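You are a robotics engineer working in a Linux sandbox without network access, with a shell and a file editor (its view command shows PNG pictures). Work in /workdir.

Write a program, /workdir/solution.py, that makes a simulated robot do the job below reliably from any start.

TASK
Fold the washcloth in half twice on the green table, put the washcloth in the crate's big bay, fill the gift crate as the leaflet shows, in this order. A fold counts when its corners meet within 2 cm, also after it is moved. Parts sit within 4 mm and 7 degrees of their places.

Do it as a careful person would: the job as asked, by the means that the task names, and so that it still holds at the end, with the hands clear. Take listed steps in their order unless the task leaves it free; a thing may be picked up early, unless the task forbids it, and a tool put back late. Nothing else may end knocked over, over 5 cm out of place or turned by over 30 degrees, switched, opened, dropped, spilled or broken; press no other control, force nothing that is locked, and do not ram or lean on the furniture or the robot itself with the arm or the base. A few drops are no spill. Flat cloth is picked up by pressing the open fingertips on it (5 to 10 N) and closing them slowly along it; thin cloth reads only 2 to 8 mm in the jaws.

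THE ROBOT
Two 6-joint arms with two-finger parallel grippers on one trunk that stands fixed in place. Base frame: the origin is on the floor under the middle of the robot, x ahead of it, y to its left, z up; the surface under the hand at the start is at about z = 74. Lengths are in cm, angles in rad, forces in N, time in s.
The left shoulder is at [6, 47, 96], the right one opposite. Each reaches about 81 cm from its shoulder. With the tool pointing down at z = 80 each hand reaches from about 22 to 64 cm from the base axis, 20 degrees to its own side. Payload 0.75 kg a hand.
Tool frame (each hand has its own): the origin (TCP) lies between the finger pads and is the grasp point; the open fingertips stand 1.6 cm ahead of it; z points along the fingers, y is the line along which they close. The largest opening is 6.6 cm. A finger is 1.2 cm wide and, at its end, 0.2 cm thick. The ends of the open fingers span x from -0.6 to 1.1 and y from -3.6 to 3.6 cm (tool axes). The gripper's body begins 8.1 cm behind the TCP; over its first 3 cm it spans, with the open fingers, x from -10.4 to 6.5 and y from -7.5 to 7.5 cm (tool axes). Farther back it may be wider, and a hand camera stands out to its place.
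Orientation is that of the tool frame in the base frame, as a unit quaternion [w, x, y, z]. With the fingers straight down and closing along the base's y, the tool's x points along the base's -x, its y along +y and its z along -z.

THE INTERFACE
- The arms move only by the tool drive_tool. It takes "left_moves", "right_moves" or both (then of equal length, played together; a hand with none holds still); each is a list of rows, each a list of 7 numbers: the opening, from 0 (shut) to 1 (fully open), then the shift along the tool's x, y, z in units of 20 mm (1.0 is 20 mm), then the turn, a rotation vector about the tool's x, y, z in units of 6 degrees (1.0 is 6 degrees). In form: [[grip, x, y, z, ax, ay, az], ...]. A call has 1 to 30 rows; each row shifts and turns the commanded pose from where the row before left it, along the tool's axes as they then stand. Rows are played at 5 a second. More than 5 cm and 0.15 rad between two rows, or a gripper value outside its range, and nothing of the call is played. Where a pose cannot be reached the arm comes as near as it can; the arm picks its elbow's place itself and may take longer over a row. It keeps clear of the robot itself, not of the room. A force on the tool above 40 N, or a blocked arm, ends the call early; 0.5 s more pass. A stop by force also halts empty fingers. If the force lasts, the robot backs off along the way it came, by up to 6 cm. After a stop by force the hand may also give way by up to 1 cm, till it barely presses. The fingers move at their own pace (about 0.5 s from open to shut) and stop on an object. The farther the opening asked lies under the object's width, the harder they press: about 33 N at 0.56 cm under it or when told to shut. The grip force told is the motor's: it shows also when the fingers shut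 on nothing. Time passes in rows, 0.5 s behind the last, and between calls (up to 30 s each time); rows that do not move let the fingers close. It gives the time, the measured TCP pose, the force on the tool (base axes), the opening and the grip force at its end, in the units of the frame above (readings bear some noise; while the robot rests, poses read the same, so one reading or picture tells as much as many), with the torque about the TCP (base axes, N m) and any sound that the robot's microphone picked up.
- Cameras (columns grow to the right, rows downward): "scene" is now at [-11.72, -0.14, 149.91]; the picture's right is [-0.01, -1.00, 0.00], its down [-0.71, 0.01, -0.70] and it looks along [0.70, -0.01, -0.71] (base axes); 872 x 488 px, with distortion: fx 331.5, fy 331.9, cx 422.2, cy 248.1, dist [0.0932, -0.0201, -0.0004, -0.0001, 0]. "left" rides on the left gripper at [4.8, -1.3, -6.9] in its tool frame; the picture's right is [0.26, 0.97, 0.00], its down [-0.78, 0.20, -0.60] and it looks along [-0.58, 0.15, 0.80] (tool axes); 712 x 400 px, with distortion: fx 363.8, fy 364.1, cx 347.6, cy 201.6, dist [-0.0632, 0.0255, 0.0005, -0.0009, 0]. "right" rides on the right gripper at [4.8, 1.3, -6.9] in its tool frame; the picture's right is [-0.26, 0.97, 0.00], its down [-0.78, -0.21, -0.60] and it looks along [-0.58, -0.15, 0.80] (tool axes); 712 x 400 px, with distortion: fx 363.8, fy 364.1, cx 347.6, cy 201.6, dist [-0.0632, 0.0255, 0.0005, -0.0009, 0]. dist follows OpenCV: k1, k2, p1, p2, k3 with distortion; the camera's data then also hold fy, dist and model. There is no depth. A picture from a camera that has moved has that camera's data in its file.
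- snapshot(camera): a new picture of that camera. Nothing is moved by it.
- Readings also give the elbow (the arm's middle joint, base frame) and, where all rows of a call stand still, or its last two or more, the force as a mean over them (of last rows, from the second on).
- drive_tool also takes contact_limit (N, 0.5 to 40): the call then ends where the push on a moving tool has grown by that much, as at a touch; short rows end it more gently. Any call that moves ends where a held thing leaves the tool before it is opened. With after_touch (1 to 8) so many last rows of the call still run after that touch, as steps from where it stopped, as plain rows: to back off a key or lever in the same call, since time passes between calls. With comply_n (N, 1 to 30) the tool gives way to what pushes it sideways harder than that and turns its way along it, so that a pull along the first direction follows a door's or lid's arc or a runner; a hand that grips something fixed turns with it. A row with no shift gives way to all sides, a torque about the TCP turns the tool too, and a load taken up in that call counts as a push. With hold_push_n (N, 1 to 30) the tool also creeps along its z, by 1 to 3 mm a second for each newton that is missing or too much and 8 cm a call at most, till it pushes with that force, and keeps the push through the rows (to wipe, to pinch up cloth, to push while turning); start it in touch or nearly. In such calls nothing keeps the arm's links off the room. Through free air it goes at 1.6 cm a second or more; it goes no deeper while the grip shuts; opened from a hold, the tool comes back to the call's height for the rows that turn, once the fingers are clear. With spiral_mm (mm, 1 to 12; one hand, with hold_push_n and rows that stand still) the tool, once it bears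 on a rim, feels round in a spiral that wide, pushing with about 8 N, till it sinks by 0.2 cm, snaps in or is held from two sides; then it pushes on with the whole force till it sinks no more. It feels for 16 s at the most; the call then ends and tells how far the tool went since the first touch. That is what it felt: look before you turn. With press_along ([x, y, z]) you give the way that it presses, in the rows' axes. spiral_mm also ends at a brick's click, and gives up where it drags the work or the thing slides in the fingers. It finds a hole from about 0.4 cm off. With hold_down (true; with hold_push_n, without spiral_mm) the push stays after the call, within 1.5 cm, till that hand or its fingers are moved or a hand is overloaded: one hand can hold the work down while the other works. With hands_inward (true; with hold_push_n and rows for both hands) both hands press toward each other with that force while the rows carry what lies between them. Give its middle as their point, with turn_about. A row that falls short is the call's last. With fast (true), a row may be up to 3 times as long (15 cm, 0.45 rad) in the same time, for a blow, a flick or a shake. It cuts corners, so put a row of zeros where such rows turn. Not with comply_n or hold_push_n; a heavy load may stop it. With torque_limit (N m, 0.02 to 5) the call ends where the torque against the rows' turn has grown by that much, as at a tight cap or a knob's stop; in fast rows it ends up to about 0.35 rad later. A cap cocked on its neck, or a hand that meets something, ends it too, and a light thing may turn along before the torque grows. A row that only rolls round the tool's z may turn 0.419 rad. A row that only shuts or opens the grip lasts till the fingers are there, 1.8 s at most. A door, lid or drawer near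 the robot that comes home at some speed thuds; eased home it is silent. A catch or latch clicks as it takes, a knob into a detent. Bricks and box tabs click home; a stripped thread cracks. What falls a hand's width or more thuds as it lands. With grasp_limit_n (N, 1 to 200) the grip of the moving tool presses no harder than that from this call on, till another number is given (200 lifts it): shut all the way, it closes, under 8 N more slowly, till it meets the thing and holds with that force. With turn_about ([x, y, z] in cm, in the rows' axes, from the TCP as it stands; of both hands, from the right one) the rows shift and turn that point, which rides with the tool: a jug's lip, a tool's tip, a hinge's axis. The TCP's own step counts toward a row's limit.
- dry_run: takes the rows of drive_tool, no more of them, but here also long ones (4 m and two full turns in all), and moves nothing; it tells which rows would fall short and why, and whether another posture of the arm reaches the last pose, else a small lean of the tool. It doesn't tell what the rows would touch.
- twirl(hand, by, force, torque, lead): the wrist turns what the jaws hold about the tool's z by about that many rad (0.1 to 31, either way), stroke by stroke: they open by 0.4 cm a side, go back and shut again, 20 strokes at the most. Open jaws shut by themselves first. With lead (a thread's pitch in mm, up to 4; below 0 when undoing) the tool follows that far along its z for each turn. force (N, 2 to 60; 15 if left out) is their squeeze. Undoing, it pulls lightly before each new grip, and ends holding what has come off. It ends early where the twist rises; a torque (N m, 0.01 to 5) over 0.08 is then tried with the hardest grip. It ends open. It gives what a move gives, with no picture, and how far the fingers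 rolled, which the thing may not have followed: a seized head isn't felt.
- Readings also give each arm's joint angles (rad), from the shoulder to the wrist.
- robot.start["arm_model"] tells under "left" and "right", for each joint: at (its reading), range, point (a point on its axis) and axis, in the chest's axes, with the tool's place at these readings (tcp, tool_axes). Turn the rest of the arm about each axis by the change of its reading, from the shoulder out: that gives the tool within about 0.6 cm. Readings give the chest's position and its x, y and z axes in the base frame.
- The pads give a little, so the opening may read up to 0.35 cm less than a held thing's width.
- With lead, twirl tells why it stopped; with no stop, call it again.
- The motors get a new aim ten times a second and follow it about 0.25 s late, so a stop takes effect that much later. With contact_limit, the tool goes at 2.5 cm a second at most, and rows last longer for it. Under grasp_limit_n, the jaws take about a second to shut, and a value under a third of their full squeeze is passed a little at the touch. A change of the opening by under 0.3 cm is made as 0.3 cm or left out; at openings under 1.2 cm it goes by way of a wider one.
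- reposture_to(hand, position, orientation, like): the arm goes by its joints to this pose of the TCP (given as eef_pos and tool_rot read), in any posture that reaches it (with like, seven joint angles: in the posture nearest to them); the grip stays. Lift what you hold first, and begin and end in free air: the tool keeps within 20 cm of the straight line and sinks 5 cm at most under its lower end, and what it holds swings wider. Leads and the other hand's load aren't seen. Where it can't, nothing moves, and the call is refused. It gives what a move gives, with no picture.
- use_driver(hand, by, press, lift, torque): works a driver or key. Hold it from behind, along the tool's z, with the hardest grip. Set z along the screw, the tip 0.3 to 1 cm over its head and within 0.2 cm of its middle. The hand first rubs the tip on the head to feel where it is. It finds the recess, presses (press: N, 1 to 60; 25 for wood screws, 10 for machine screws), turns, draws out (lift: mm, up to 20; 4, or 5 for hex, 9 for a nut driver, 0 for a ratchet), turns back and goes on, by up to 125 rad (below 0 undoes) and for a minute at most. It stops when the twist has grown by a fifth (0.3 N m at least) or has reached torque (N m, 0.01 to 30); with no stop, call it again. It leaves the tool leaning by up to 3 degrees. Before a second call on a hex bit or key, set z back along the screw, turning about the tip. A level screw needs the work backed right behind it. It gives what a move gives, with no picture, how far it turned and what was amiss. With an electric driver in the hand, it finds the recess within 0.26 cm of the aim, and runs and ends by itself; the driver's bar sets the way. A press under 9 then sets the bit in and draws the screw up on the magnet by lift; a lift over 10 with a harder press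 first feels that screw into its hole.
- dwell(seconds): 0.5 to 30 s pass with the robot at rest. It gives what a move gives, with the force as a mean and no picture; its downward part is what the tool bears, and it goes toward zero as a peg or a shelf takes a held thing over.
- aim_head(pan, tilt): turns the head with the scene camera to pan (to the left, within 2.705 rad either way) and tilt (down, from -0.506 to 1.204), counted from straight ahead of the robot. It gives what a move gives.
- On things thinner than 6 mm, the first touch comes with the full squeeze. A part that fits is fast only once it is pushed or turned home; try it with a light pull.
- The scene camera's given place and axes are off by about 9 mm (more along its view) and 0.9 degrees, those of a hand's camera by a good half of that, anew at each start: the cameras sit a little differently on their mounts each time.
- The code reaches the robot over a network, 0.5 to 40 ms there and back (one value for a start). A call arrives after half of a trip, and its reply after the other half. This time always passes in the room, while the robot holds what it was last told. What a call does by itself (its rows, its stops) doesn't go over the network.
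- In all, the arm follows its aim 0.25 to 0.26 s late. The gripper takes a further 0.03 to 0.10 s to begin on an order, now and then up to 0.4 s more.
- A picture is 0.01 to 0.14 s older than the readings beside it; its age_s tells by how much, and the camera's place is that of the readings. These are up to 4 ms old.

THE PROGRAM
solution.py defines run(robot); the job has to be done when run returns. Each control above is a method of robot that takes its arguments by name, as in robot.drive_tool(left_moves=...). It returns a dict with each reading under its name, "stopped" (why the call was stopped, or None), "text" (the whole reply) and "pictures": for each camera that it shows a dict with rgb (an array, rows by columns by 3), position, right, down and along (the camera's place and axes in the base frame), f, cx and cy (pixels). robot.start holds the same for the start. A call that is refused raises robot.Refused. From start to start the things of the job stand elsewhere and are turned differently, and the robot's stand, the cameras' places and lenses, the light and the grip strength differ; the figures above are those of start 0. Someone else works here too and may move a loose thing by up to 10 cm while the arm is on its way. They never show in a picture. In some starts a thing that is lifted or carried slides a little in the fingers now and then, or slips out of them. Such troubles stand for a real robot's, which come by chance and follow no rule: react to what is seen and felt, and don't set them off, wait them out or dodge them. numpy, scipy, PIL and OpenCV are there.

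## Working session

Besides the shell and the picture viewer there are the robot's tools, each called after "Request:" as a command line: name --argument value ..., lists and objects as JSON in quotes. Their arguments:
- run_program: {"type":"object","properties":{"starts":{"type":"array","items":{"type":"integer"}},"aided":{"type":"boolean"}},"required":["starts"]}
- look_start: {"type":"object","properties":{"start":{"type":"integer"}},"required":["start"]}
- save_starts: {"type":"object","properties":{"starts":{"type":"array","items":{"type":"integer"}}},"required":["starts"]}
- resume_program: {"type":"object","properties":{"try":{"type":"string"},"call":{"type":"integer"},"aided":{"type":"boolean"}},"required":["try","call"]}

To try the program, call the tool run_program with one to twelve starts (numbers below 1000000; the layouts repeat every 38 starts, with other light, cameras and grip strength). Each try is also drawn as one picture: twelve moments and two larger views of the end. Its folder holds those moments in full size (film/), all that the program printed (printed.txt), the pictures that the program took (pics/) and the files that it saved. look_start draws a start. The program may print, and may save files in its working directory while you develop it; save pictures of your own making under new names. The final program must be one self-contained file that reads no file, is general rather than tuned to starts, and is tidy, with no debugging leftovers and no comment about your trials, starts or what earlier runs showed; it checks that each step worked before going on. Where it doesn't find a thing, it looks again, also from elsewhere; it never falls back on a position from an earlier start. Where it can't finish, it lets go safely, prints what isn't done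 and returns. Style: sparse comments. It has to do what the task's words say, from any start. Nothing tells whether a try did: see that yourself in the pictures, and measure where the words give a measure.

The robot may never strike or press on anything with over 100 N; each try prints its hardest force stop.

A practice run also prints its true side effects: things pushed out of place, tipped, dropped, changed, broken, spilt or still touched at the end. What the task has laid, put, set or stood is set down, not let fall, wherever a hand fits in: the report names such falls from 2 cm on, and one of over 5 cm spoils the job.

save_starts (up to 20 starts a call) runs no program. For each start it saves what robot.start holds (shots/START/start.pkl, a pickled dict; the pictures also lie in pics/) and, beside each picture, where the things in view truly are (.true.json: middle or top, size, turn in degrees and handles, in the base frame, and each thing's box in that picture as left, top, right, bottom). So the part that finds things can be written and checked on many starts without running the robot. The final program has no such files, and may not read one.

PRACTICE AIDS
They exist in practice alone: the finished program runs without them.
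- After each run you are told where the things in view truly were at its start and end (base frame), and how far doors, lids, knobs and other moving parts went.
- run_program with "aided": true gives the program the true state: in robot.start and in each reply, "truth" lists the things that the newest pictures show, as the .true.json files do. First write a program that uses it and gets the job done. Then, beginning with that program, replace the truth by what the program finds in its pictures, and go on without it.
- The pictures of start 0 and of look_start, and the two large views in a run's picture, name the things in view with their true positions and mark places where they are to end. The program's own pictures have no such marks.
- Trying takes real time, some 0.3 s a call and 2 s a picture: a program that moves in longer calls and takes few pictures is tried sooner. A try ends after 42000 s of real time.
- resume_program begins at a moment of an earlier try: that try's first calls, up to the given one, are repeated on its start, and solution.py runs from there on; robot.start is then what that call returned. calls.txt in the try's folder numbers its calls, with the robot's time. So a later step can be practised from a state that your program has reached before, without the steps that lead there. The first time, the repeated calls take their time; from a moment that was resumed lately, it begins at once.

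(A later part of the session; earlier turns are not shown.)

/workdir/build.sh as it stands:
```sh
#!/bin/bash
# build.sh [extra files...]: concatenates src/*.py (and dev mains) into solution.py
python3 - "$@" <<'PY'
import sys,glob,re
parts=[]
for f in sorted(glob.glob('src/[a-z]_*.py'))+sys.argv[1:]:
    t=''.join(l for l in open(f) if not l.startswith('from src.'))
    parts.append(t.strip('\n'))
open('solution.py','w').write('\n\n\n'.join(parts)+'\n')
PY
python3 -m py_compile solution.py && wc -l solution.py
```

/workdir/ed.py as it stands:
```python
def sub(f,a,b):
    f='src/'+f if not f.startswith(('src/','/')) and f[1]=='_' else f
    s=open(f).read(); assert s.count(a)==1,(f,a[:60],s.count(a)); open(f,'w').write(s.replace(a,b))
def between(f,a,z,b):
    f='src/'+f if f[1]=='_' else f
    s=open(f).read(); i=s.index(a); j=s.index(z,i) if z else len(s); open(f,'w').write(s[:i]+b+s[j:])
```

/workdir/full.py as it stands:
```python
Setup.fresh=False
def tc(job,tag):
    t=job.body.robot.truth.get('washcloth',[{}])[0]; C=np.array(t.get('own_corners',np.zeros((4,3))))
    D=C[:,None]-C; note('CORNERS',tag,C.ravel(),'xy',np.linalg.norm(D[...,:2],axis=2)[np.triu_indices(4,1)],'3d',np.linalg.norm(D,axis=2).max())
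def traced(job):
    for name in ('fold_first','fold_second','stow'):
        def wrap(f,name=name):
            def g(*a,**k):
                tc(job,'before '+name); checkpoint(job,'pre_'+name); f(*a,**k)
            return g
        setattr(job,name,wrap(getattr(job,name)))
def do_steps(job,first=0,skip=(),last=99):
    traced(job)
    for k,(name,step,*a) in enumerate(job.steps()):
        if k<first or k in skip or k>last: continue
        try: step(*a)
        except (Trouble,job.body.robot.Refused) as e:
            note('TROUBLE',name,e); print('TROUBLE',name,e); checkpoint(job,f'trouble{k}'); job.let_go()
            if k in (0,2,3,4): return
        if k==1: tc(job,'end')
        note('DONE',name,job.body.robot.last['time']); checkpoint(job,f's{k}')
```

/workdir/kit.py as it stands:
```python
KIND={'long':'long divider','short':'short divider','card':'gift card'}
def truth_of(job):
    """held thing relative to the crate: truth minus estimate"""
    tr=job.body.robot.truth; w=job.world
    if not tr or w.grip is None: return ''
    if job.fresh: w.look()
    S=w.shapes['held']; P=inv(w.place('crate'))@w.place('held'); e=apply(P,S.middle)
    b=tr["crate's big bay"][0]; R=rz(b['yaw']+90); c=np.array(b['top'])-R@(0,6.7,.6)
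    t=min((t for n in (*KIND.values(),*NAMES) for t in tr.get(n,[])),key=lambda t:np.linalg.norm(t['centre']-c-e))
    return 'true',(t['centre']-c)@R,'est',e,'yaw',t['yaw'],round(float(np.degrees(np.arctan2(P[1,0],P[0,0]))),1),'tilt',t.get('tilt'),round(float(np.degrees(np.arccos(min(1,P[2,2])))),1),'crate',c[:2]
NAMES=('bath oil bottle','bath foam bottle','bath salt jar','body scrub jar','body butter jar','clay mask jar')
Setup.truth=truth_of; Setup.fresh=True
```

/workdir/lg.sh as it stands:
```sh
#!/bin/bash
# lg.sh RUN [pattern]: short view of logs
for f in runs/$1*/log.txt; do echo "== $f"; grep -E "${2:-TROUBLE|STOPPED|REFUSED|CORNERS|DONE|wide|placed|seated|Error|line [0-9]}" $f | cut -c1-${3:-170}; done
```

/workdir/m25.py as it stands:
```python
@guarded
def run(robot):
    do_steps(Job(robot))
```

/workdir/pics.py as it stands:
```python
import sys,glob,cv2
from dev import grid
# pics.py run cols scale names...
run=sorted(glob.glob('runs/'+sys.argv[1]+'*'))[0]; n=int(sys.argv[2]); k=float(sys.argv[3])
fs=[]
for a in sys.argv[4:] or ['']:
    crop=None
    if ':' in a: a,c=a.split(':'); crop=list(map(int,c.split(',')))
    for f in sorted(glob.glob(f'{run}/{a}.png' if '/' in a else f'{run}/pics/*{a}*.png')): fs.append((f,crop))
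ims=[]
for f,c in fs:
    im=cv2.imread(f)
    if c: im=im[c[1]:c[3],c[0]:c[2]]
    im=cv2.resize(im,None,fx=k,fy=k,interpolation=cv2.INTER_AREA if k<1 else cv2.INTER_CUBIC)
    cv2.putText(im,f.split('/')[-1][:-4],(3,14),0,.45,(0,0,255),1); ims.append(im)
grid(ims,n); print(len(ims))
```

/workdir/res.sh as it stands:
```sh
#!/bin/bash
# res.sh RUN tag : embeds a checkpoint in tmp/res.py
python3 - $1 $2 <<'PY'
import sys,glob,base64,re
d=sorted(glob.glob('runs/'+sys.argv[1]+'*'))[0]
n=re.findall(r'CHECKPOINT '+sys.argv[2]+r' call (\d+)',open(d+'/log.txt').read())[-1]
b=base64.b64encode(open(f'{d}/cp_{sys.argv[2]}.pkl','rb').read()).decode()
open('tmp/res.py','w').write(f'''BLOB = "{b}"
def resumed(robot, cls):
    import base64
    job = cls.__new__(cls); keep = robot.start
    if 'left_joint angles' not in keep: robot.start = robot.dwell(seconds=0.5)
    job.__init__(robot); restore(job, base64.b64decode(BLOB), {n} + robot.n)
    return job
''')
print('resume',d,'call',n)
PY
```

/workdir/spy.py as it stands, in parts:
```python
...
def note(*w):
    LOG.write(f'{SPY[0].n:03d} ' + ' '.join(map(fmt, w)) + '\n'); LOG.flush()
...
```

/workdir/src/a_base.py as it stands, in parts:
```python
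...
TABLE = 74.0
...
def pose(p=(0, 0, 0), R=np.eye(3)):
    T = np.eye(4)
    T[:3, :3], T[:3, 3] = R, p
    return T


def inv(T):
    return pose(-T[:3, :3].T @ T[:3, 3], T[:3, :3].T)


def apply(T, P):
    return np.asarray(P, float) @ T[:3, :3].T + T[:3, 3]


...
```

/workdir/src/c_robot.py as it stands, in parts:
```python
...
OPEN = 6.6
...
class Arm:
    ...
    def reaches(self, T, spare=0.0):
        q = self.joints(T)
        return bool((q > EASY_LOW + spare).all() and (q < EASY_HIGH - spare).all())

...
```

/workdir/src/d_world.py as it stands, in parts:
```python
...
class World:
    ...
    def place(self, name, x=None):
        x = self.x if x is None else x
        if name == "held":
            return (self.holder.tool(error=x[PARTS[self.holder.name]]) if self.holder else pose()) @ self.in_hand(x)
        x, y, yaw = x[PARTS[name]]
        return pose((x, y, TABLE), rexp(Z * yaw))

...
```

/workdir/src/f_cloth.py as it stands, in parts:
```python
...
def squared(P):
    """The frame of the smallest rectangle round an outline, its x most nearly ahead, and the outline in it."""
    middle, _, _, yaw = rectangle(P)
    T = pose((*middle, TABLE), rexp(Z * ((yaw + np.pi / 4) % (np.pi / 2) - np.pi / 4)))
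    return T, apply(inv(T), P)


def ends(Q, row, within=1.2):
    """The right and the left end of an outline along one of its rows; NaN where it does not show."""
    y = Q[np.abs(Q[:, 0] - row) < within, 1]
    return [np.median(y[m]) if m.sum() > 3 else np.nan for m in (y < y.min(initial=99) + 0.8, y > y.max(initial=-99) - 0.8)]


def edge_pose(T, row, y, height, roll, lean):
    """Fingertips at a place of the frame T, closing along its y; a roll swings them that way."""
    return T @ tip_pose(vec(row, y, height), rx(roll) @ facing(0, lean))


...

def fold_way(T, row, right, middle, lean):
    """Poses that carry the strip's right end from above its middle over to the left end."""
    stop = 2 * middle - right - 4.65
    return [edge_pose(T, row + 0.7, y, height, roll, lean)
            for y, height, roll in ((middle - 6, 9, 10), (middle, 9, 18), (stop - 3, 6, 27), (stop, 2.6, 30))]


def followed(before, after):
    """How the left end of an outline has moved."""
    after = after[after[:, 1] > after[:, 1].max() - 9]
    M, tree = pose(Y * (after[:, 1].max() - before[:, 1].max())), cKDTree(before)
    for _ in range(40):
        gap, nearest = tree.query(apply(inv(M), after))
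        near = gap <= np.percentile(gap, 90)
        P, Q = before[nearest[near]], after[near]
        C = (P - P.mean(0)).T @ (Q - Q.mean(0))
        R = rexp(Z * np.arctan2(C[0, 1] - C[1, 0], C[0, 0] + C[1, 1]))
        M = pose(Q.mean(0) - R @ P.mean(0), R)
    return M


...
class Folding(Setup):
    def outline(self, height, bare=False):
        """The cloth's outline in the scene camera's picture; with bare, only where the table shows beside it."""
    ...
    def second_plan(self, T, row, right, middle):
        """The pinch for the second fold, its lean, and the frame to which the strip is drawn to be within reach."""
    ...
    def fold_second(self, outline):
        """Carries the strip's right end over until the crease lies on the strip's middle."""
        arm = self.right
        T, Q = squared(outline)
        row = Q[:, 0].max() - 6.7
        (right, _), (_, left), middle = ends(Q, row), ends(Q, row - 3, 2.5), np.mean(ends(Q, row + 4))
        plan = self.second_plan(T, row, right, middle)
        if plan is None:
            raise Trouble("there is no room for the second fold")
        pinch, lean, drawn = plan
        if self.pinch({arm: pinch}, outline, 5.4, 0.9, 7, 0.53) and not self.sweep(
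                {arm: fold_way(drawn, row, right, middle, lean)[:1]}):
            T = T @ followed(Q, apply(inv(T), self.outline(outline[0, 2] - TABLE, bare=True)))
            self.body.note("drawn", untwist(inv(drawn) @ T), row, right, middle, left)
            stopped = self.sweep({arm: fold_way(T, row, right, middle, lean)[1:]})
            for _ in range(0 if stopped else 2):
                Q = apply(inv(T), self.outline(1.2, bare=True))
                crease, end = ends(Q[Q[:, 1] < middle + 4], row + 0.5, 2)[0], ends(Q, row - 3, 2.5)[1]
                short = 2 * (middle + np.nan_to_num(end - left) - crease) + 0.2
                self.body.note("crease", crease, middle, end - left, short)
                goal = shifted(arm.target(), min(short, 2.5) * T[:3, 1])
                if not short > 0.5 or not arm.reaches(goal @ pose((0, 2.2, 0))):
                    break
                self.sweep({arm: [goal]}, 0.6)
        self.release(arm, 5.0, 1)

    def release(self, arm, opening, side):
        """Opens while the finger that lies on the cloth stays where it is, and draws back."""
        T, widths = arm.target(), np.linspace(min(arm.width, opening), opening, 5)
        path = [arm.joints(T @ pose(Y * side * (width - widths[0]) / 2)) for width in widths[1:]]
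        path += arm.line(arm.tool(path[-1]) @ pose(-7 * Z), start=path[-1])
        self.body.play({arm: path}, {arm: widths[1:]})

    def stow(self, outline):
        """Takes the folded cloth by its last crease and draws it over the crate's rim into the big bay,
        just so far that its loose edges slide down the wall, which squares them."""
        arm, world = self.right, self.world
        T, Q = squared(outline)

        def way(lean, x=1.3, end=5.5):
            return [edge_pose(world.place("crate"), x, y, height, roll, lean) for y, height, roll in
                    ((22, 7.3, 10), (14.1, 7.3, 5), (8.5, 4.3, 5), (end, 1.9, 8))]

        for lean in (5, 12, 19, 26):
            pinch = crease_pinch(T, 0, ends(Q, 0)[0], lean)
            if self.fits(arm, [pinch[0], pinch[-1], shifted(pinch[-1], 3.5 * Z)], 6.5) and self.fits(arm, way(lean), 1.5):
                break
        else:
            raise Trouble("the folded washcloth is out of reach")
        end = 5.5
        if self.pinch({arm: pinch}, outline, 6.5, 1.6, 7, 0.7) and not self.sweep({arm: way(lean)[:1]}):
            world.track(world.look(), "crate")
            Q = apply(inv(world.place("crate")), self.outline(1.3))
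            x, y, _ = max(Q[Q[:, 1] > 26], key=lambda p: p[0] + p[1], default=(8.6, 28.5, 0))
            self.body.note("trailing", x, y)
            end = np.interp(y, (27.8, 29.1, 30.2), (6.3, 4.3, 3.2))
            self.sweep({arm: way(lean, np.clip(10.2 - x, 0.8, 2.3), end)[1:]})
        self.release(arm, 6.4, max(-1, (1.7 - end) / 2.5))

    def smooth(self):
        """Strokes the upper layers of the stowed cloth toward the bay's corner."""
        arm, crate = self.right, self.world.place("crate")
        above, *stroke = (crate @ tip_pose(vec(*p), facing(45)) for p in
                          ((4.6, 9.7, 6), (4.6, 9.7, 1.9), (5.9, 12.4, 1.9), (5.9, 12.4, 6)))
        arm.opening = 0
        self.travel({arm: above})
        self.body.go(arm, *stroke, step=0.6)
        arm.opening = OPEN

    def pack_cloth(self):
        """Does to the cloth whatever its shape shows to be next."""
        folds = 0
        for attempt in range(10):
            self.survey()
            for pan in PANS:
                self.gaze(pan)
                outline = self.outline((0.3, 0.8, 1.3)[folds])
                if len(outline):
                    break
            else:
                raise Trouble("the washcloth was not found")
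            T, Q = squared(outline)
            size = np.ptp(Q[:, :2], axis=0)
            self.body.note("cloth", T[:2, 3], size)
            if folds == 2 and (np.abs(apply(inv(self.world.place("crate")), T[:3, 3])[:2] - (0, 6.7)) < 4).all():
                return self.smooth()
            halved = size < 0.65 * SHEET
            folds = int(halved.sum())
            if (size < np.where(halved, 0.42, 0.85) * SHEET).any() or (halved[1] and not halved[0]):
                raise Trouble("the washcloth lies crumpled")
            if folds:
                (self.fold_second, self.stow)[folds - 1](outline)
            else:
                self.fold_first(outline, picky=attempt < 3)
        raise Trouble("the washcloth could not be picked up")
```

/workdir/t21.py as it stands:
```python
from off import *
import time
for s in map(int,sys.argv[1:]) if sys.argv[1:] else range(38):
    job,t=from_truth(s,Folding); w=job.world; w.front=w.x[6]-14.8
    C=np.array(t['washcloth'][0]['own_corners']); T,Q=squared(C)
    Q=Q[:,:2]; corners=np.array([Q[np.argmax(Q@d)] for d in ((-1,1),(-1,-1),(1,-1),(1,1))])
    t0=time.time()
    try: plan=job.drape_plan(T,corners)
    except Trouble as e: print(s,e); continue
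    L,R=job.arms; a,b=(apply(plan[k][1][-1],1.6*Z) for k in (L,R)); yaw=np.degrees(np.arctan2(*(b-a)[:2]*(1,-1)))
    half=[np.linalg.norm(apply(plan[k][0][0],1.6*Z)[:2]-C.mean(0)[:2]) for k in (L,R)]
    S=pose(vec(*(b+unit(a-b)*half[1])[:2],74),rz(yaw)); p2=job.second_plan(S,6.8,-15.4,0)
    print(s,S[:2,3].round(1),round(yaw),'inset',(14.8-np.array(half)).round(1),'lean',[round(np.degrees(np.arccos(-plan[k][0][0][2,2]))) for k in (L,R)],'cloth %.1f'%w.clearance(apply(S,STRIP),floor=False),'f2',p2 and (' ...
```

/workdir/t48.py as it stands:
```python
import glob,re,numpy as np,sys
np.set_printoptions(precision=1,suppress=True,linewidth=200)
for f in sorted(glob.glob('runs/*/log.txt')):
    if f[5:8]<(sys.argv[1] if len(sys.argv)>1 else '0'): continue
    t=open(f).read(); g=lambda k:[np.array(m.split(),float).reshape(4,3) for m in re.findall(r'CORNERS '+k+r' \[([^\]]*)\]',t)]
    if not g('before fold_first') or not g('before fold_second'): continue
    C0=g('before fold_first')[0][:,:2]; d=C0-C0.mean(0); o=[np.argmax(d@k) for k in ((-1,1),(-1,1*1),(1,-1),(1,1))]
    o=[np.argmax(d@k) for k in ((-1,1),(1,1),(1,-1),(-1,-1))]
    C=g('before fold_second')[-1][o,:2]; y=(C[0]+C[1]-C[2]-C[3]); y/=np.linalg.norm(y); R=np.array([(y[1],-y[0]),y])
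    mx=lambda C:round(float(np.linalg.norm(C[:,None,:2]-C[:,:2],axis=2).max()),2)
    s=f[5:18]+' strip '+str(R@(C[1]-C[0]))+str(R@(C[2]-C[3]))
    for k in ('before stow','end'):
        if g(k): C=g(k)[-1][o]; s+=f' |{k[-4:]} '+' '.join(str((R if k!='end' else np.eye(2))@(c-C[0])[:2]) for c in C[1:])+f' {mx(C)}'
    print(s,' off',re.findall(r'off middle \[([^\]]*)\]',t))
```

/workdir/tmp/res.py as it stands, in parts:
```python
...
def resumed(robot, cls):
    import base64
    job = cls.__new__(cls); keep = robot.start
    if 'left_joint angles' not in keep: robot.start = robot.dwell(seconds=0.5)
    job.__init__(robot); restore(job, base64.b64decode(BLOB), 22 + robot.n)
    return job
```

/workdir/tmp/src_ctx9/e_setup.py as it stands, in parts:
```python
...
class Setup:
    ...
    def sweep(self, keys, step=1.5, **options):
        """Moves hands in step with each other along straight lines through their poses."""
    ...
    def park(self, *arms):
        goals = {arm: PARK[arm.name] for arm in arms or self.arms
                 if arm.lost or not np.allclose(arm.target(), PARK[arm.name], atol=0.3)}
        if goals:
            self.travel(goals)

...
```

```bash
cd /workdir; cp -r src tmp/src_ctx11; cat > lab2.py <<'E'
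def rel(job,tag,T=None,look=True):
    if look: job.world.look()
    t=job.body.robot.truth.get('washcloth',[{}])[0]; C=np.array(t.get('own_corners',np.zeros((4,3))))
    C=apply(inv(job.world.place('crate') if T is None else T),C); D=C[:,None]-C
    C=C[np.argsort(C[:,2])] if tag.startswith('!') else C
    note('REL',tag,C[0],'top',C[1]-C[0],'3rd',C[2]-C[0],'2nd',C[3]-C[0],'xy',np.linalg.norm(D[...,:2],axis=2).max(),'3d',np.linalg.norm(D,axis=2).max(),'w',job.right.width)
    return C
def fold2(self,outline,pts,dx=0.4):
    arm = self.right
    T, Q = squared(outline)
    row = Q[:, 0].max() - 6.7
    (right, _), (_, left), middle = ends(Q, row), ends(Q, row - 3, 2.5), np.mean(ends(Q, row + 4))
    pinch, lean, drawn = self.second_plan(T, row, right, middle)
    if self.pinch({arm: pinch}, outline, 5.4, 0.9, 7, 0.53) and not self.sweep({arm: fold_way(drawn, row, right, middle, lean)[:1]}):
        T = T @ followed(Q, apply(inv(T), self.outline(outline[0, 2] - TABLE, bare=True)))
        stop = 2 * middle - right - 4.65
        note('frame',row,right,middle,left,stop); rel(self,'start',T,False)
        for dy,h,roll,look in pts:
            self.sweep({arm:[edge_pose(T,row+dx,stop+dy,h,roll,lean)]})
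            if look:
                Q = apply(inv(T), self.outline(1.2, bare=True))
                crease, end = ends(Q[Q[:, 1] < middle + 4], row + 0.5, 2)[0], ends(Q, row - 3, 2.5)[1]
                note('crease',(dy,h),crease-middle,end-left,'net',crease-middle-end+left); rel(self,'at',T,False)
    self.release(arm, 5.0, 1); rel(self,'released',T)
    self.park(); Q=apply(inv(T),self.outline(1.2,bare=True)); rel(self,'parked',T,False)
    note('crease after',ends(Q,row+.5,2),ends(Q,row-3,2.5),ends(Q,row+4,1.5))
E
cat > m34.py <<'E'
@guarded
def run(robot):
    job=resumed(robot,Job); Setup.fresh=False
    fold2(job,job.outline(0.8),[(-9.7,9.5,18,0),(-3,8,24,1),(-1.5,6.5,27,1),(0.3,4.6,30,1),(0.6,2.6,30,1)])
E
./res.sh 069_start59 pre_fold_second; ./build.sh spy.py tmp/res.py kit.py full.py lab2.py m34.py
```

```text
resume runs/069_start59 call 41
2168 solution.py
```

Request:
resume_program --try "runs/069_start59" --call 41 --aided true

```text
start 59: the program ran to its end; ended at 95 s after 25 calls; force stops 0; side effects: none; picture: runs/070_start59/film.png
truly, at the start (base frame, cm): washcloth middle [51.9, 6.8, 74.4], its own corners [[37.6, 22.1, 74.3], [36.4, -7.2, 74.3], [65.7, -8.2, 74.4], [67.4, 20.7, 74.3]], 99% lying open; green table top [65.5, -3.0, 74.0], turned -90.0 degrees; crate's big bay top [38.3, -23.3, 74.6], turned -90.0 degrees; long divider middle [39.1, 37.0, 76.5], turned -64.0 degrees; short divider middle [33.7, 37.9, 76.5], turned -64.0 degrees; short divider middle [29.6, 35.9, 76.5], turned -64.0 degrees; gift card middle [36.3, 27.6, 77.2], turned -64.0 degrees; bath oil bottle middle [71.6, -35.3, 78.9], turned -99.0 degrees; bath foam bottle middle [65.4, -22.9, 78.9], turned 82.0 degrees; bath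 salt jar middle [57.4, -34.5, 77.7], turned -71.0 degrees; body scrub jar middle [58.2, -45.9, 77.7], turned -144.0 degrees; body butter jar middle [62.3, -13.2, 77.2], turned -163.0 degrees; clay mask jar middle [69.1, -49.1, 77.2], turned -63.0 degrees; lane divider middle [61.0, -80.5, 76.9], turned -90.0 degrees; lane divider middle [61.0, -85.5, 76.9], turned -90.0 degrees; divider rack middle [35.1, 35.0, 74.7], turned -64.0 degrees
truly, at the end (base frame, cm): washcloth middle [39.6, 6.9, 75.3], its own corners [[45.7, 12.7, 74.3], [46.4, 14.1, 76.3], [46.8, 15.0, 75.0], [47.0, 13.9, 74.6]], 27% lying open; green table top [65.5, -3.0, 74.0], turned -90.0 degrees; crate's big bay top [38.3, -23.3, 74.6], turned -90.0 degrees; long divider middle [39.1, 37.0, 76.5], turned -64.0 degrees; short divider middle [33.7, 37.9, 76.5], turned -64.0 degrees; short divider middle [29.6, 35.9, 76.5], turned -64.0 degrees; gift card middle [36.3, 27.6, 77.2], turned -64.0 degrees; bath oil bottle middle [71.6, -35.3, 78.9], turned -99.0 degrees; bath foam bottle middle [65.4, -22.9, 78.9], turned 82.0 degrees; bath salt jar middle [57.4, -34.5, 77.7], turned -71.0 degrees; body scrub jar middle [58.2, -45.9, 77.7], turned -144.0 degrees; body butter jar middle [62.3, -13.2, 77.2], turned -163.0 degrees; clay mask jar middle [69.1, -49.1, 77.2], turned -63.0 degrees; divider rack middle [35.1, 35.0, 74.7], turned -64.0 degrees; gift crate middle [38.0, -30.0, 76.6], turned -90.0 degrees
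```

```bash
cd /workdir; ./lg.sh 070 'REL|crease|frame|lifted|Error|line' 170
```

```text
== runs/070_start59/log.txt
051 lifted None (0.60)
053 frame 0.95 -15.34 0.06 15.19 10.81
053 REL start [ 6.18 13.71  0.3 ] top [ -2.03 -26.08   8.8 ] 3rd [  1.   -22.91  11.  ] 2nd [1.31 1.19 0.5 ] xy 27.48 3d 28.70 w 0.60
056 crease (-3 8) -0.24 -0.08 net -0.16
056 REL at [ 6.18 13.71  0.3 ] top [-1.19 -9.79  7.1 ] 3rd [ 0.95 -5.91 10.8 ] 2nd [1.31 1.19 0.5 ] xy 11.26 3d 13.05 w 0.58
058 crease (-1.50 6.50) -0.01 -0.09 net 0.08
058 REL at [ 6.18 13.71  0.3 ] top [-0.97 -8.19  5.6 ] 3rd [ 1.26 -4.81  9.3 ] 2nd [1.31 1.19 0.5 ] xy 9.65 3d 10.92 w 0.58
060 crease (0.30 4.60) 0.75 -0.03 net 0.78
060 REL at [ 6.18 13.71  0.3 ] top [-0.95 -6.19  3.5 ] 3rd [ 1.17 -3.01  7.3 ] 2nd [1.31 1.29 0.5 ] xy 7.82 3d 8.37 w 0.58
062 crease (0.60 2.60) 0.76 -0.09 net 0.85
062 REL at [ 6.18 13.71  0.3 ] top [-0.65 -5.89  2.2 ] 3rd [ 0.98 -2.31  5.7 ] 2nd [1.31 1.19 0.5 ] xy 7.35 3d 7.54 w 0.58
064 REL released [ 6.18 13.71  0.3 ] top [0.71 1.39 2.  ] 3rd [1.12 2.29 0.7 ] 2nd [1.31 1.19 0.3 ] xy 2.55 3d 2.64 w 5.04
066 REL parked [ 6.18 13.71  0.3 ] top [0.71 1.39 2.  ] 3rd [1.12 2.29 0.7 ] 2nd [1.31 1.19 0.3 ] xy 2.55 3d 2.64 w 5.04
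066 crease after (0.86 16.42) (0.85 16.30) (0.82 16.40)
```

```bash
cd /workdir
python3 - <<'E'
from ed import *
f='src/f_cloth.py'
between(f,'def fold_way(','def followed(','''def fold_way(T, row, right, middle, lean, more=0.0):
    """Poses that carry the strip's right end from above its middle over to the left end, and lay it down."""
    stop = 2 * middle - right - 5.6 + more
    return [edge_pose(T, row + 0.2, y, height, roll, lean) for y, height, roll in
            ((middle - 6, 9, 10), (middle, 9, 18), (stop - 2.5, 7.3, 26), (stop, 4.6, 30), (stop + 0.3, 2.6, 30))]


''')
between(f,'            stopped = self.sweep({arm: fold_way(T, row, right, middle, lean)[1:]})','        self.release(arm, 5.0, 1)','''            more, way = 0.0, fold_way(T, row, right, middle, lean)
            stopped = self.sweep({arm: way[1:-1]})
            for _ in range(0 if stopped else 4):
                Q = apply(inv(T), self.outline(1.2, bare=True))
                crease, end = ends(Q[Q[:, 1] < middle + 4], row + 0.5, 2)[0], ends(Q, row - 3, 2.5)[1]
                short = middle + 0.25 + np.nan_to_num(end - left) - crease
                self.body.note("crease", more, crease - middle, end - left, short)
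                more += np.clip(1.2 * short, -0.6, 0.8)
                further = fold_way(T, row, right, middle, lean, more)
                if not abs(short) > 0.1 or not arm.reaches(further[-1] @ pose(2.2 * Y)):
                    break
                way = further
                self.sweep({arm: way[-2:-1]}, 0.6)
            if not stopped:
                self.sweep({arm: way[-1:]}, 1.0)
''')
between(f,'    def smooth(self):','    def pack_cloth(self):','')
sub(f,"                return self.smooth()\n","                return\n")
sub(f,"        self.release(arm, 6.4, max(-1, (1.7 - end) / 2.5))\n","        self.release(arm, 6.4, max(-1, (1.7 - end) / 2.5))\n        arm.opening = OPEN\n")
E
cat ed.py; grep -n "def fold_second" -A32 src/f_cloth.py; python3 t21.py 2>&1 | tail -8
```

```text
def sub(f,a,b):
    f='src/'+f if not f.startswith(('src/','/')) and f[1]=='_' else f
    s=open(f).read(); assert s.count(a)==1,(f,a[:60],s.count(a)); open(f,'w').write(s.replace(a,b))
def between(f,a,z,b):
    f='src/'+f if f[1]=='_' else f
    s=open(f).read(); i=s.index(a); j=s.index(z,i) if z else len(s); open(f,'w').write(s[:i]+b+s[j:])
233:    def fold_second(self, outline):
234-        """Carries the strip's right end over until the crease lies on the strip's middle."""
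235-        arm = self.right
236-        T, Q = squared(outline)
237-        row = Q[:, 0].max() - 6.7
238-        (right, _), (_, left), middle = ends(Q, row), ends(Q, row - 3, 2.5), np.mean(ends(Q, row + 4))
239-        plan = self.second_plan(T, row, right, middle)
240-        if plan is None:
241-            raise Trouble("there is no room for the second fold")
242-        pinch, lean, drawn = plan
243-        if self.pinch({arm: pinch}, outline, 5.4, 0.9, 7, 0.53) and not self.sweep(
244-                {arm: fold_way(drawn, row, right, middle, lean)[:1]}):
245-            T = T @ followed(Q, apply(inv(T), self.outline(outline[0, 2] - TABLE, bare=True)))
246-            self.body.note("drawn", untwist(inv(drawn) @ T), row, right, middle, left)
247-            more, way = 0.0, fold_way(T, row, right, middle, lean)
248-            stopped = self.sweep({arm: way[1:-1]})
249-            for _ in range(0 if stopped else 4):
250-                Q = apply(inv(T), self.outline(1.2, bare=True))
251-                crease, end = ends(Q[Q[:, 1] < middle + 4], row + 0.5, 2)[0], ends(Q, row - 3, 2.5)[1]
252-                short = middle + 0.25 + np.nan_to_num(end - left) - crease
253-                self.body.note("crease", more, crease - middle, end - left, short)
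254-                more += np.clip(1.2 * short, -0.6, 0.8)
255-                further = fold_way(T, row, right, middle, lean, more)
256-                if not abs(short) > 0.1 or not arm.reaches(further[-1] @ pose(2.2 * Y)):
257-                    break
258-                way = further
259-                self.sweep({arm: way[-2:-1]}, 0.6)
260-            if not stopped:
261-                self.sweep({arm: way[-1:]}, 1.0)
262-        self.release(arm, 5.0, 1)
263-
264-    def release(self, arm, opening, side):
265-        """Opens while the finger that lies on the cloth stays where it is, and draws back."""
22 [32.  -3.1] 0 inset [4.2 4.2] lean [9, 9] cloth 3.0 f2 ('1.0', 5, 0.0) 3s | 23 [32.   6.9] 0 inset [4.2 4.2] lean [9, 9] cloth 2.8 f2 ('1.0', 5, 9.0) 2s
24 [32.   6.9] 0 inset [4.2 4.2] lean [9, 9] cloth 2.2 f2 ('1.0', 5, 9.0) 2s | 25 [32.  -3.1] 0 inset [4.2 4.2] lean [9, 9] cloth 3.0 f2 ('1.0', 5, 0.0) 3s
26 [32.  -3.1] 0 inset [4.2 4.2] lean [9, 9] cloth 3.0 f2 ('1.0', 5, 0.0) 3s | 27 [32.   5.7] 0 inset [4.2 4.2] lean [9, 9] cloth -0.1 f2 ('-0.1', 5, 9.0) 4s
28 [32.   6.9] 0 inset [4.2 4.2] lean [9, 9] cloth 3.0 f2 ('1.0', 5, 9.0) 3s | 29 [32.   6.9] 0 inset [4.2 4.2] lean [9, 13] cloth 1.4 f2 ('1.0', 5, 9.0) 2s
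30 [32.   6.1] 0 inset [4.2 4.2] lean [9, 9] cloth 0.1 f2 ('0.2', 15, 7.5) 8s | 31 [32.   6.9] 0 inset [4.2 4.2] lean [9, 9] cloth 0.9 f2 ('1.0', 5, 9.0) 2s
32 [32.   6.5] 0 inset [4.2 4.2] lean [9, 9] cloth 0.7 f2 ('0.6', 5, 9.0) 2s | 33 [35.   0.2] 5 inset [4.3 4.3] lean [9, 9] cloth 0.2 f2 ('-0.1', 5, 4.5) 1s
34 [32.   6.5] 0 inset [4.2 4.2] lean [9, 9] cloth 0.7 f2 ('0.6', 5, 9.0) 2s | 35 [32.   1.9] 0 inset [4.2 4.2] lean [9, 9] cloth 3.0 f2 ('1.0', 5, 4.5) 3s
36 [32.   6.9] 0 inset [4.2 4.2] lean [9, 9] cloth 2.8 f2 ('1.0', 5, 9.0) 3s | 37 [32.   6.9] 0 inset [4.2 4.2] lean [9, 9] cloth 3.0 f2 ('1.0', 5, 9.0) 3s
```

```bash
cd /workdir; ./build.sh spy.py kit.py full.py m25.py
```

```text
2126 solution.py
```

Request:
run_program --starts '[51,49,43]' --aided true

```text
start 51: the program ran to its end; ended at 554 s after 400 calls; force stops 0; side effects: none; picture: runs/071_start51/film.png
truly, at the start (base frame, cm): washcloth middle [52.4, 5.4, 74.4], its own corners [[37.0, 19.5, 74.3], [38.0, -9.9, 74.3], [67.2, -8.6, 74.4], [66.6, 20.2, 75.1]], 99% lying open; green table top [65.5, -3.0, 74.0], turned -90.0 degrees; crate's big bay top [38.3, -23.3, 74.6], turned -90.0 degrees; long divider middle [49.8, 32.0, 76.5], turned -89.0 degrees; short divider middle [45.2, 35.1, 76.5], turned -89.0 degrees; short divider middle [40.7, 35.0, 76.5], turned -89.0 degrees; gift card middle [43.2, 24.6, 77.2], turned -89.0 degrees; bath oil bottle middle [62.1, -36.8, 78.9], turned -119.0 degrees; bath foam bottle middle [75.1, -27.6, 78.9], turned 42.0 degrees; bath salt jar middle [66.0, -48.0, 77.7], turned 166.0 degrees; body scrub jar middle [54.4, -47.2, 77.7], turned 54.0 degrees; body butter jar middle [61.8, -21.2, 77.2], turned 112.0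 degrees; clay mask jar middle [73.5, -37.4, 77.2], turned 175.0 degrees; lane divider middle [61.0, -80.5, 76.9], turned -90.0 degrees; divider rack middle [45.3, 31.9, 74.7], turned -89.0 degrees; lane divider middle [61.0, -85.5, 76.9], turned -90.0 degrees
truly, at the end (base frame, cm): washcloth middle [40.1, -21.8, 75.8], its own corners [[46.7, -14.6, 74.9], [47.0, -15.9, 76.9], [47.1, -14.4, 76.1], [47.3, -14.4, 75.5]], 25% lying open; green table top [65.5, -3.0, 74.0], turned -90.0 degrees; crate's big bay top [38.7, -23.2, 74.6], turned -91.0 degrees; long divider middle [38.4, -39.9, 76.7], turned 179.0 degrees; short divider middle [41.7, -40.0, 76.7], turned -91.0 degrees; short divider middle [35.2, -39.8, 76.7], turned -91.0 degrees; gift card middle [28.3, -23.8, 78.0], turned -91.0 degrees; bath oil bottle middle [45.0, -36.8, 79.5], turned -85.0 degrees; bath foam bottle middle [44.8, -43.3, 79.5], turned 85.0 degrees; bath salt jar middle [38.5, -36.7, 78.3], turned -149.0 degrees; body scrub jar middle [38.3, -43.2, 78.3], turned 9.0 degrees; body butter jar middle [31.8, -36.5, 77.8], turned 43.0 degrees; clay mask jar middle [32.1, -43.0, 77.8], turned -170.0 degrees; gift crate middle [38.3, -29.9, 76.6], turned -91.0 degrees; divider rack middle [45.3, 31.9, 74.7], turned -89.0 degrees

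start 49: the program ran to its end; ended at 486 s after 343 calls; force stops 0; side effects: none; picture: runs/071_start49/film.png
truly, at the start (base frame, cm): washcloth middle [46.0, 6.9, 74.4], its own corners [[30.8, 21.3, 74.3], [31.4, -8.1, 74.3], [60.7, -7.3, 74.4], [60.6, 21.7, 74.3]], 99% lying open; green table top [65.5, -3.0, 74.0], turned -90.0 degrees; crate's big bay top [38.3, -23.3, 74.6], turned -90.0 degrees; long divider middle [35.2, 32.0, 76.5], turned -90.0 degrees; short divider middle [30.7, 35.2, 76.5], turned -90.0 degrees; short divider middle [26.2, 35.2, 76.5], turned -90.0 degrees; gift card middle [28.5, 24.8, 77.2], turned -90.0 degrees; bath oil bottle middle [74.8, -46.2, 78.9], turned -163.0 degrees; bath foam bottle middle [54.2, -16.1, 78.9], turned -13.0 degrees; bath salt jar middle [71.3, -34.8, 77.7], turned -109.0 degrees; body scrub jar middle [55.1, -47.7, 77.7], turned -110.0 degrees; body butter jar middle [64.4, -18.0, 77.2], turned -11.0 degrees; clay mask jar middle [57.1, -38.5, 77.2], turned -167.0 degrees; divider rack middle [30.7, 32.0, 74.7], turned -90.0 degrees; lane divider middle [61.0, -80.5, 76.9], turned -90.0 degrees; lane divider middle [61.0, -85.5, 76.9], turned -90.0 degrees
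truly, at the end (base frame, cm): washcloth middle [40.0, -22.7, 76.0], its own corners [[46.7, -16.6, 74.9], [46.8, -16.3, 76.6], [47.0, -14.6, 75.7], [47.5, -16.3, 75.5]], 25% lying open; green table top [65.5, -3.0, 74.0], turned -90.0 degrees; crate's big bay top [38.3, -23.6, 74.6], turned -90.0 degrees; long divider middle [38.5, -40.3, 76.7], turned -180.0 degrees; short divider middle [41.7, -40.3, 76.7], turned -89.0 degrees; short divider middle [35.3, -40.3, 76.7], turned -90.0 degrees; gift card middle [28.0, -24.3, 78.0], turned -90.0 degrees; bath oil bottle middle [45.1, -36.8, 79.5], turned 152.0 degrees; bath foam bottle middle [44.8, -43.4, 79.5], turned -91.0 degrees; bath salt jar middle [38.3, -37.2, 78.3], turned -164.0 degrees; body scrub jar middle [38.5, -43.5, 78.3], turned -154.0 degrees; body butter jar middle [31.9, -37.0, 77.8], turned -78.0 degrees; clay mask jar middle [31.7, -43.7, 77.8], turned -131.0 degrees; divider rack middle [30.6, 32.0, 74.7], turned -89.0 degrees; gift crate middle [38.1, -30.3, 76.6], turned -90.0 degrees

start 43: the program ran to its end; ended at 485 s after 328 calls; force stops 0; side effects: none; picture: runs/071_start43/film.png
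truly, at the start (base frame, cm): washcloth middle [46.5, 0.1, 74.4], its own corners [[31.6, 14.8, 74.3], [31.6, -14.6, 74.3], [60.8, -14.4, 74.4], [61.4, 14.6, 74.3]], 99% lying open; green table top [65.5, -8.0, 74.0], turned -90.0 degrees; crate's big bay top [38.3, -28.3, 74.6], turned -90.0 degrees; long divider middle [40.1, 31.7, 76.5], turned -64.0 degrees; short divider middle [34.6, 32.6, 76.5], turned -64.0 degrees; short divider middle [30.6, 30.7, 76.5], turned -64.0 degrees; gift card middle [37.2, 22.3, 77.2], turned -64.0 degrees; bath oil bottle middle [67.8, -32.3, 78.9], turned -82.0 degrees; bath foam bottle middle [69.7, -42.9, 78.9], turned 36.0 degrees; bath salt jar middle [53.9, -19.5, 77.7], turned -65.0 degrees; body scrub jar middle [54.1, -43.2, 77.7], turned 61.0 degrees; body butter jar middle [64.9, -18.2, 77.2], turned -180.0 degrees; clay mask jar middle [53.9, -28.8, 77.2], turned -22.0 degrees; divider rack middle [36.0, 29.8, 74.7], turned -64.0 degrees; lane divider middle [61.0, -85.5, 76.9], turned -90.0 degrees
truly, at the end (base frame, cm): washcloth middle [39.4, -26.1, 76.1], its own corners [[46.2, -18.8, 76.2], [46.3, -21.2, 77.0], [47.1, -20.3, 76.7], [47.0, -19.2, 76.7]], 25% lying open; green table top [65.5, -8.0, 74.0], turned -90.0 degrees; crate's big bay top [38.3, -28.3, 74.6], turned -90.0 degrees; long divider middle [38.3, -45.1, 76.7], turned -180.0 degrees; short divider middle [41.6, -45.1, 76.7], turned -91.0 degrees; short divider middle [35.1, -45.1, 76.7], turned 90.0 degrees; gift card middle [28.0, -29.1, 78.0], turned -90.0 degrees; bath oil bottle middle [44.9, -41.7, 79.5], turned -140.0 degrees; bath foam bottle middle [44.6, -48.5, 79.5], turned 77.0 degrees; bath salt jar middle [38.3, -41.8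, 78.3], turned -50.0 degrees; body scrub jar middle [38.5, -48.5, 78.3], turned 11.0 degrees; body butter jar middle [31.9, -41.9, 77.8], turned 109.0 degrees; clay mask jar middle [31.7, -48.4, 77.8], turned -88.0 degrees; gift crate middle [38.1, -35.0, 76.6], turned -90.0 degrees; divider rack middle [35.8, 29.7, 74.7], turned -65.0 degrees
```

```bash
cd /workdir; python3 t48.py 071; ./lg.sh 071 'CORNERS end|crease|trailing|TROUB|STOP|REFUS|Error' 150
```

```text
071_start43/l strip [1.1 1.2][0.8 1.2] |stow [1.1 1.2] [1.3 0.5] [0.5 0.1] 1.64 |end [ 0.7 -0.4] [ 0.8 -1.6] [ 0.1 -2.4] 2.4  off ['0.15 0.44']
071_start49/l strip [1.1 1. ][0.9 1.2] |stow [1.1 1. ] [0.2 3.1] [0.  1.5] 3.1 |end [0.8 0.3] [0.4 1.9] [0.1 0.3] 1.94  off ['-0.01  0.31']
071_start51/l strip [0.6 1. ][0.4 1.2] |stow [0.7 1. ] [0.1 1.1] [-0.2 -0.3] 1.56 |end [0.6 0.3] [0.4 0.2] [ 0.3 -1.3] 1.63  off ['0.07 0.05']
== runs/071_start43/log.txt
053 crease 0.00 0.06 -0.04 0.15
055 crease 0.18 0.10 -0.04 0.12
057 crease 0.32 0.13 -0.04 0.08
074 trailing 8.57 28.84
079 CORNERS end [ 46.2 -18.8  76.2  46.3 -21.2  77.   47.  -20.4  76.7  46.9 -19.2  76.7] xy [2.4  1.79 0.81 1.06 2.09 1.2 ] 3d 2.53
== runs/071_start49/log.txt
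058 crease 0.00 nan -0.13 nan
075 trailing 7.41 29.40
080 CORNERS end [ 46.6 -16.6  74.9  46.7 -16.3  76.6  47.  -14.7  75.7  47.4 -16.3  75.5] xy [0.32 1.94 0.85 1.63 0.7  1.65] 3d 2.10
== runs/071_start51/log.txt
054 crease 0.00 -0.27 -0.50 0.03
073 trailing 8.25 29.11
078 CORNERS end [ 46.2 -14.7  74.9  46.5 -16.   76.9  46.6 -14.5  76.1  46.8 -14.4  75.5] xy [1.33 0.45 0.67 1.5  1.63 0.22] 3d 2.40
132 STOPPED drive_tool stopped in row 8 (right hand): the force on the tool changed by as much as was asked; the commanded pose now lies on the row's 
176 STOPPED drive_tool stopped in row 7 (right hand): the force on the tool changed by as much as was asked; the commanded pose now lies on the row's 
370 STOPPED drive_tool stopped in row 3 (right hand): the force on the tool changed by as much as was asked; the commanded pose now lies on the row's 
```

```bash
cd /workdir; ./lg.sh 071_start49 'pinch|lifted|drawn \[|crease|cloth |CORNERS' 150; ls runs/071_start49/pics | grep scene.png | head -16 | tr '\n' ' '; echo;  ./lg.sh 071_start43 'pinch|lifted|drawn \[|crease|cloth |CORNERS' 150; ls runs/071_start43/pics | grep scene.png | head -18 | tr '\n' ' '; ./lg.sh 071_start51 'pinch|lifted|drawn \[|crease|cloth ' 150;
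```

```text
== runs/071_start49/log.txt
022 cloth [47.    6.64] [30.72 30.09]
022 CORNERS before fold_first [30.8 21.3 74.3 31.4 -8.1 74.3 60.7 -7.3 74.4 60.6 21.7 74.3] xy [29.41 41.38 29.8  29.31 41.72 29.  ] 3d 41.72
030 pinch None (([-0.9   0.53  0.5 ] 0.42) ([-0.95 -0.4   0.48] 0.38))
033 lifted None (0.38 0.38)
043 cloth [47.26  6.61] [15.6  31.15]
043 CORNERS before fold_second [54.5 20.  74.3 49.  -9.2 74.4 50.1 -8.2 74.8 55.8 20.8 74.8] xy [29.71 28.54  1.53  1.49 30.76 29.55] 3d 30.76
052 pinch None (([-0.65  0.7   0.13] 0.86))
054 lifted None (0.74)
056 drawn [ 0.47  2.65  0.    0.    0.   -0.03] 1.10 -15.50 0.07 15.31
058 crease 0.00 nan -0.13 nan
063 cloth [47.73  5.69] [16.38 16.16]
063 CORNERS before stow [53.4 10.2 74.3 53.7 11.7 76.  54.2 13.2 74.7 54.7 11.  74.8] xy [1.53 3.1  1.53 1.58 1.22 2.26] 3d 3.13
070 pinch None (([-0.69  0.69  0.34] 1.46))
072 lifted None (1.39)
080 cloth [ 41.44 -23.15] [17.09 16.4 ]
080 CORNERS end [ 46.6 -16.6  74.9  46.7 -16.3  76.6  47.  -14.7  75.7  47.4 -16.3  75.5] xy [0.32 1.94 0.85 1.63 0.7  1.65] 3d 2.10
080 DONE the washcloth 123.20
175 lifted 4.75 (true [ 36.3 -15.7   9.1] est [ 36.07 -15.92   9.12] yaw -163.00 0.50 tilt 1 0.60 crate [ 38.3 -30.3])
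199 lifted 4.61 (true [15.7 14.   9.1] est [15.83 13.95  9.15] yaw -13.00 32.50 tilt 0 0.60 crate [ 38.3 -30.3])
219 lifted 5.09 (true [32.8 -4.4  8. ] est [32.83 -4.61  7.96] yaw -109.00 10.30 tilt 1 0.70 crate [ 38.3 -30.3])
236 lifted 5.10 (true [ 16.4 -17.4   8.1] est [ 16.54 -17.54   8.12] yaw -110.00 -1.50 tilt 1 0.80 crate [ 38.3 -30.3])
255 lifted 5.09 (true [26.  12.2  7.4] est [26.11 12.04  7.42] yaw -11.00 26.00 tilt 1 0.60 crate [ 38.3 -30.3])
301 lifted 5.12 (true [18.5 -8.3  7.5] est [18.6  -8.44  7.51] yaw -167.00 9.10 tilt 1 0.90 crate [ 38.3 -30.3])
000_scene.png 008_scene.png 026_scene.png 027_scene.png 033_scene.png 042_scene.png 051_scene.png 052_scene.png 059_scene.png 067_scene.png 069_scene.png 074_scene.png 075_scene.png 080_scene.png 088_scene.png 089_scene.png 
== runs/071_start43/log.txt
023 cloth [46.68  0.16] [30.64 29.57]
023 CORNERS before fold_first [ 31.6  14.8  74.3  31.6 -14.6  74.3  60.8 -14.4  74.4  61.4  14.6  74.3] xy [29.4  41.3  29.8  29.2  41.72 29.01] 3d 41
030 pinch None (([-0.69  0.78  0.19] 0.41) ([-0.72 -0.53  0.13] 0.45))
033 lifted None (0.40 0.40)
041 cloth [40.52  1.88] [15.5  31.22]
041 CORNERS before fold_second [ 44.9  16.5  74.3  47.5 -13.1  74.4  48.2 -11.8  74.8  45.9  17.8  74.8] xy [29.71 28.49  1.64  1.48 30.94 29.69] 3d 3
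047 pinch None (([-0.55 -0.26 -0.08] 0.86))
049 lifted None (0.68)
051 drawn [ 0.43  2.17  0.    0.    0.   -0.02] 1.05 -15.48 0.04 15.39
053 crease 0.00 0.06 -0.04 0.15
055 crease 0.18 0.10 -0.04 0.12
057 crease 0.32 0.13 -0.04 0.08
062 cloth [41.14  4.23] [16.37 15.5 ]
062 CORNERS before stow [46.1 11.2 74.3 46.6 11.3 76.1 47.4 11.8 75.4 47.1 12.5 74.8] xy [0.51 1.43 1.64 0.94 1.3  0.76] 3d 1.87
069 pinch None (([-0.76  0.41 -0.04] 1.46))
071 lifted None (1.33)
079 cloth [ 40.28 -26.52] [17.15 14.89]
079 CORNERS end [ 46.2 -18.8  76.2  46.3 -21.2  77.   47.  -20.4  76.7  46.9 -19.2  76.7] xy [2.4  1.79 0.81 1.06 2.09 1.2 ] 3d 2.53
079 DONE the washcloth 118.90
172 lifted 4.79 (true [29.3  2.7  9.1] est [29.23  2.61  9.1 ] yaw -82.00 13.60 tilt 1 0.70 crate [ 38.3 -35. ])
196 lifted 4.59 (true [31.  -8.1  8.7] est [30.96 -8.09  8.67] yaw 36.00 3.30 tilt 2 1.60 crate [ 38.3 -35. ])
217 lifted 5.09 (true [15.4 15.2  8.2] est [15.52 15.18  8.2 ] yaw -65.00 30.10 tilt 1 0.90 crate [ 38.3 -35. ])
238 lifted 5.06 (true [15.6 -8.3  8.1] est [15.7  -8.25  8.08] yaw 61.00 4.50 tilt 1 0.80 crate [ 38.3 -35. ])
258 lifted 5.13 (true [26.4 16.8  7.5] est [26.36 16.68  7.5 ] yaw 180.00 25.90 tilt 1 0.70 crate [ 38.3 -35. ])
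291 lifted 5.15 (true [15.4  6.   7.4] est [15.49  6.01  7.43] yaw -22.00 21.30 tilt 1 0.90 crate [ 38.3 -35. ])
000_scene.png 008_scene.png 027_scene.png 028_scene.png 033_scene.png 042_scene.png 049_scene.png 050_scene.png 053_scene.png 061_scene.png 063_scene.png 065_scene.png 067_scene.png 072_scene.png 073_scene.png 078_scene.png 086_scene.png 087_scene.png == runs/071_start51/log.txt
022 cloth [53.4   5.19] [30.78 29.58]
031 pinch None (([-0.6   1.05  0.01] 0.56) ([-1.11 -0.79  0.38] 0.49))
034 lifted None (0.53 0.49)
042 cloth [40.56  5.95] [15.79 31.43]
048 pinch None (([-0.66  0.25 -0.06] 0.73))
050 lifted None (0.63)
052 drawn [-0.34  2.06  0.    0.    0.   -0.06] 1.20 -15.52 -0.19 15.31
054 crease 0.00 -0.27 -0.50 0.03
059 cloth [40.79  4.94] [16.29 15.76]
068 pinch None (([-0.43  0.6   0.04] 1.39))
070 lifted None (1.29)
078 cloth [ 41.31 -22.31] [17.18 15.72]
078 DONE the washcloth 123.90
204 lifted 4.69 (true [23.3 -6.6  9.3] est [23.54 -6.6   9.28] yaw -119.00 9.70 tilt 1 0.80 crate [ 38.3 -30.1])
237 lifted 4.55 (true [36.6  2.4  8.9] est [36.8   2.3   8.86] yaw 42.00 0.60 tilt 1 1.10 crate [ 38.3 -30.1])
278 lifted 5.05 (true [ 27.5 -17.8   8. ] est [ 27.81 -17.78   7.97] yaw 165.00 -1.30 tilt 1 1.00 crate [ 38.3 -30.1])
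301 lifted 5.05 (true [ 15.9 -17.    8.2] est [ 16.12 -17.03   8.12] yaw 54.00 -0.10 tilt 1 1.10 crate [ 38.3 -30.1])
320 lifted 5.12 (true [23.1  9.   7.5] est [23.21  9.04  7.49] yaw 113.00 24.20 tilt 1 0.80 crate [ 38.3 -30.1])
342 lifted 5.05 (true [35.1 -7.4  7.3] est [35.35 -7.32  7.24] yaw 175.00 7.80 tilt 1 0.70 crate [ 38.3 -30.1])
360 lifted 5.12 (true [26.8 -6.4  7.5] est [26.98 -6.37  7.47] yaw 162.00 10.60 tilt 1 0.90 crate [ 38.3 -30.1])
```

```bash
cd /workdir; C=330,215,490,335; python3 pics.py 071_start49 4 2 052_scene:$C 059_scene:$C 067_scene:$C 069_scene:$C 075_scene:$C 088_scene:$C; cp tmp/m.png tmp/a.png; C=350,215,530,335; python3 pics.py 071_start43 4 1.8 061_scene:$C 063_scene:$C 067_scene:$C 073_scene:$C 078_scene:$C 086_scene:$C 091_scene:$C 092_scene:$C 093_scene:$C; python3 -c "
import cv2,numpy as np
a,b=cv2.imread('tmp/a.png'),cv2.imread('tmp/m.png'); w=max(a.shape[1],b.shape[1]); p=lambda x:np.pad(x,((0,0),(0,w-x.shape[1]),(0,0)))
cv2.imwrite('tmp/m.png',np.vstack([p(a),p(b)]))"
```

```text
6
8
```

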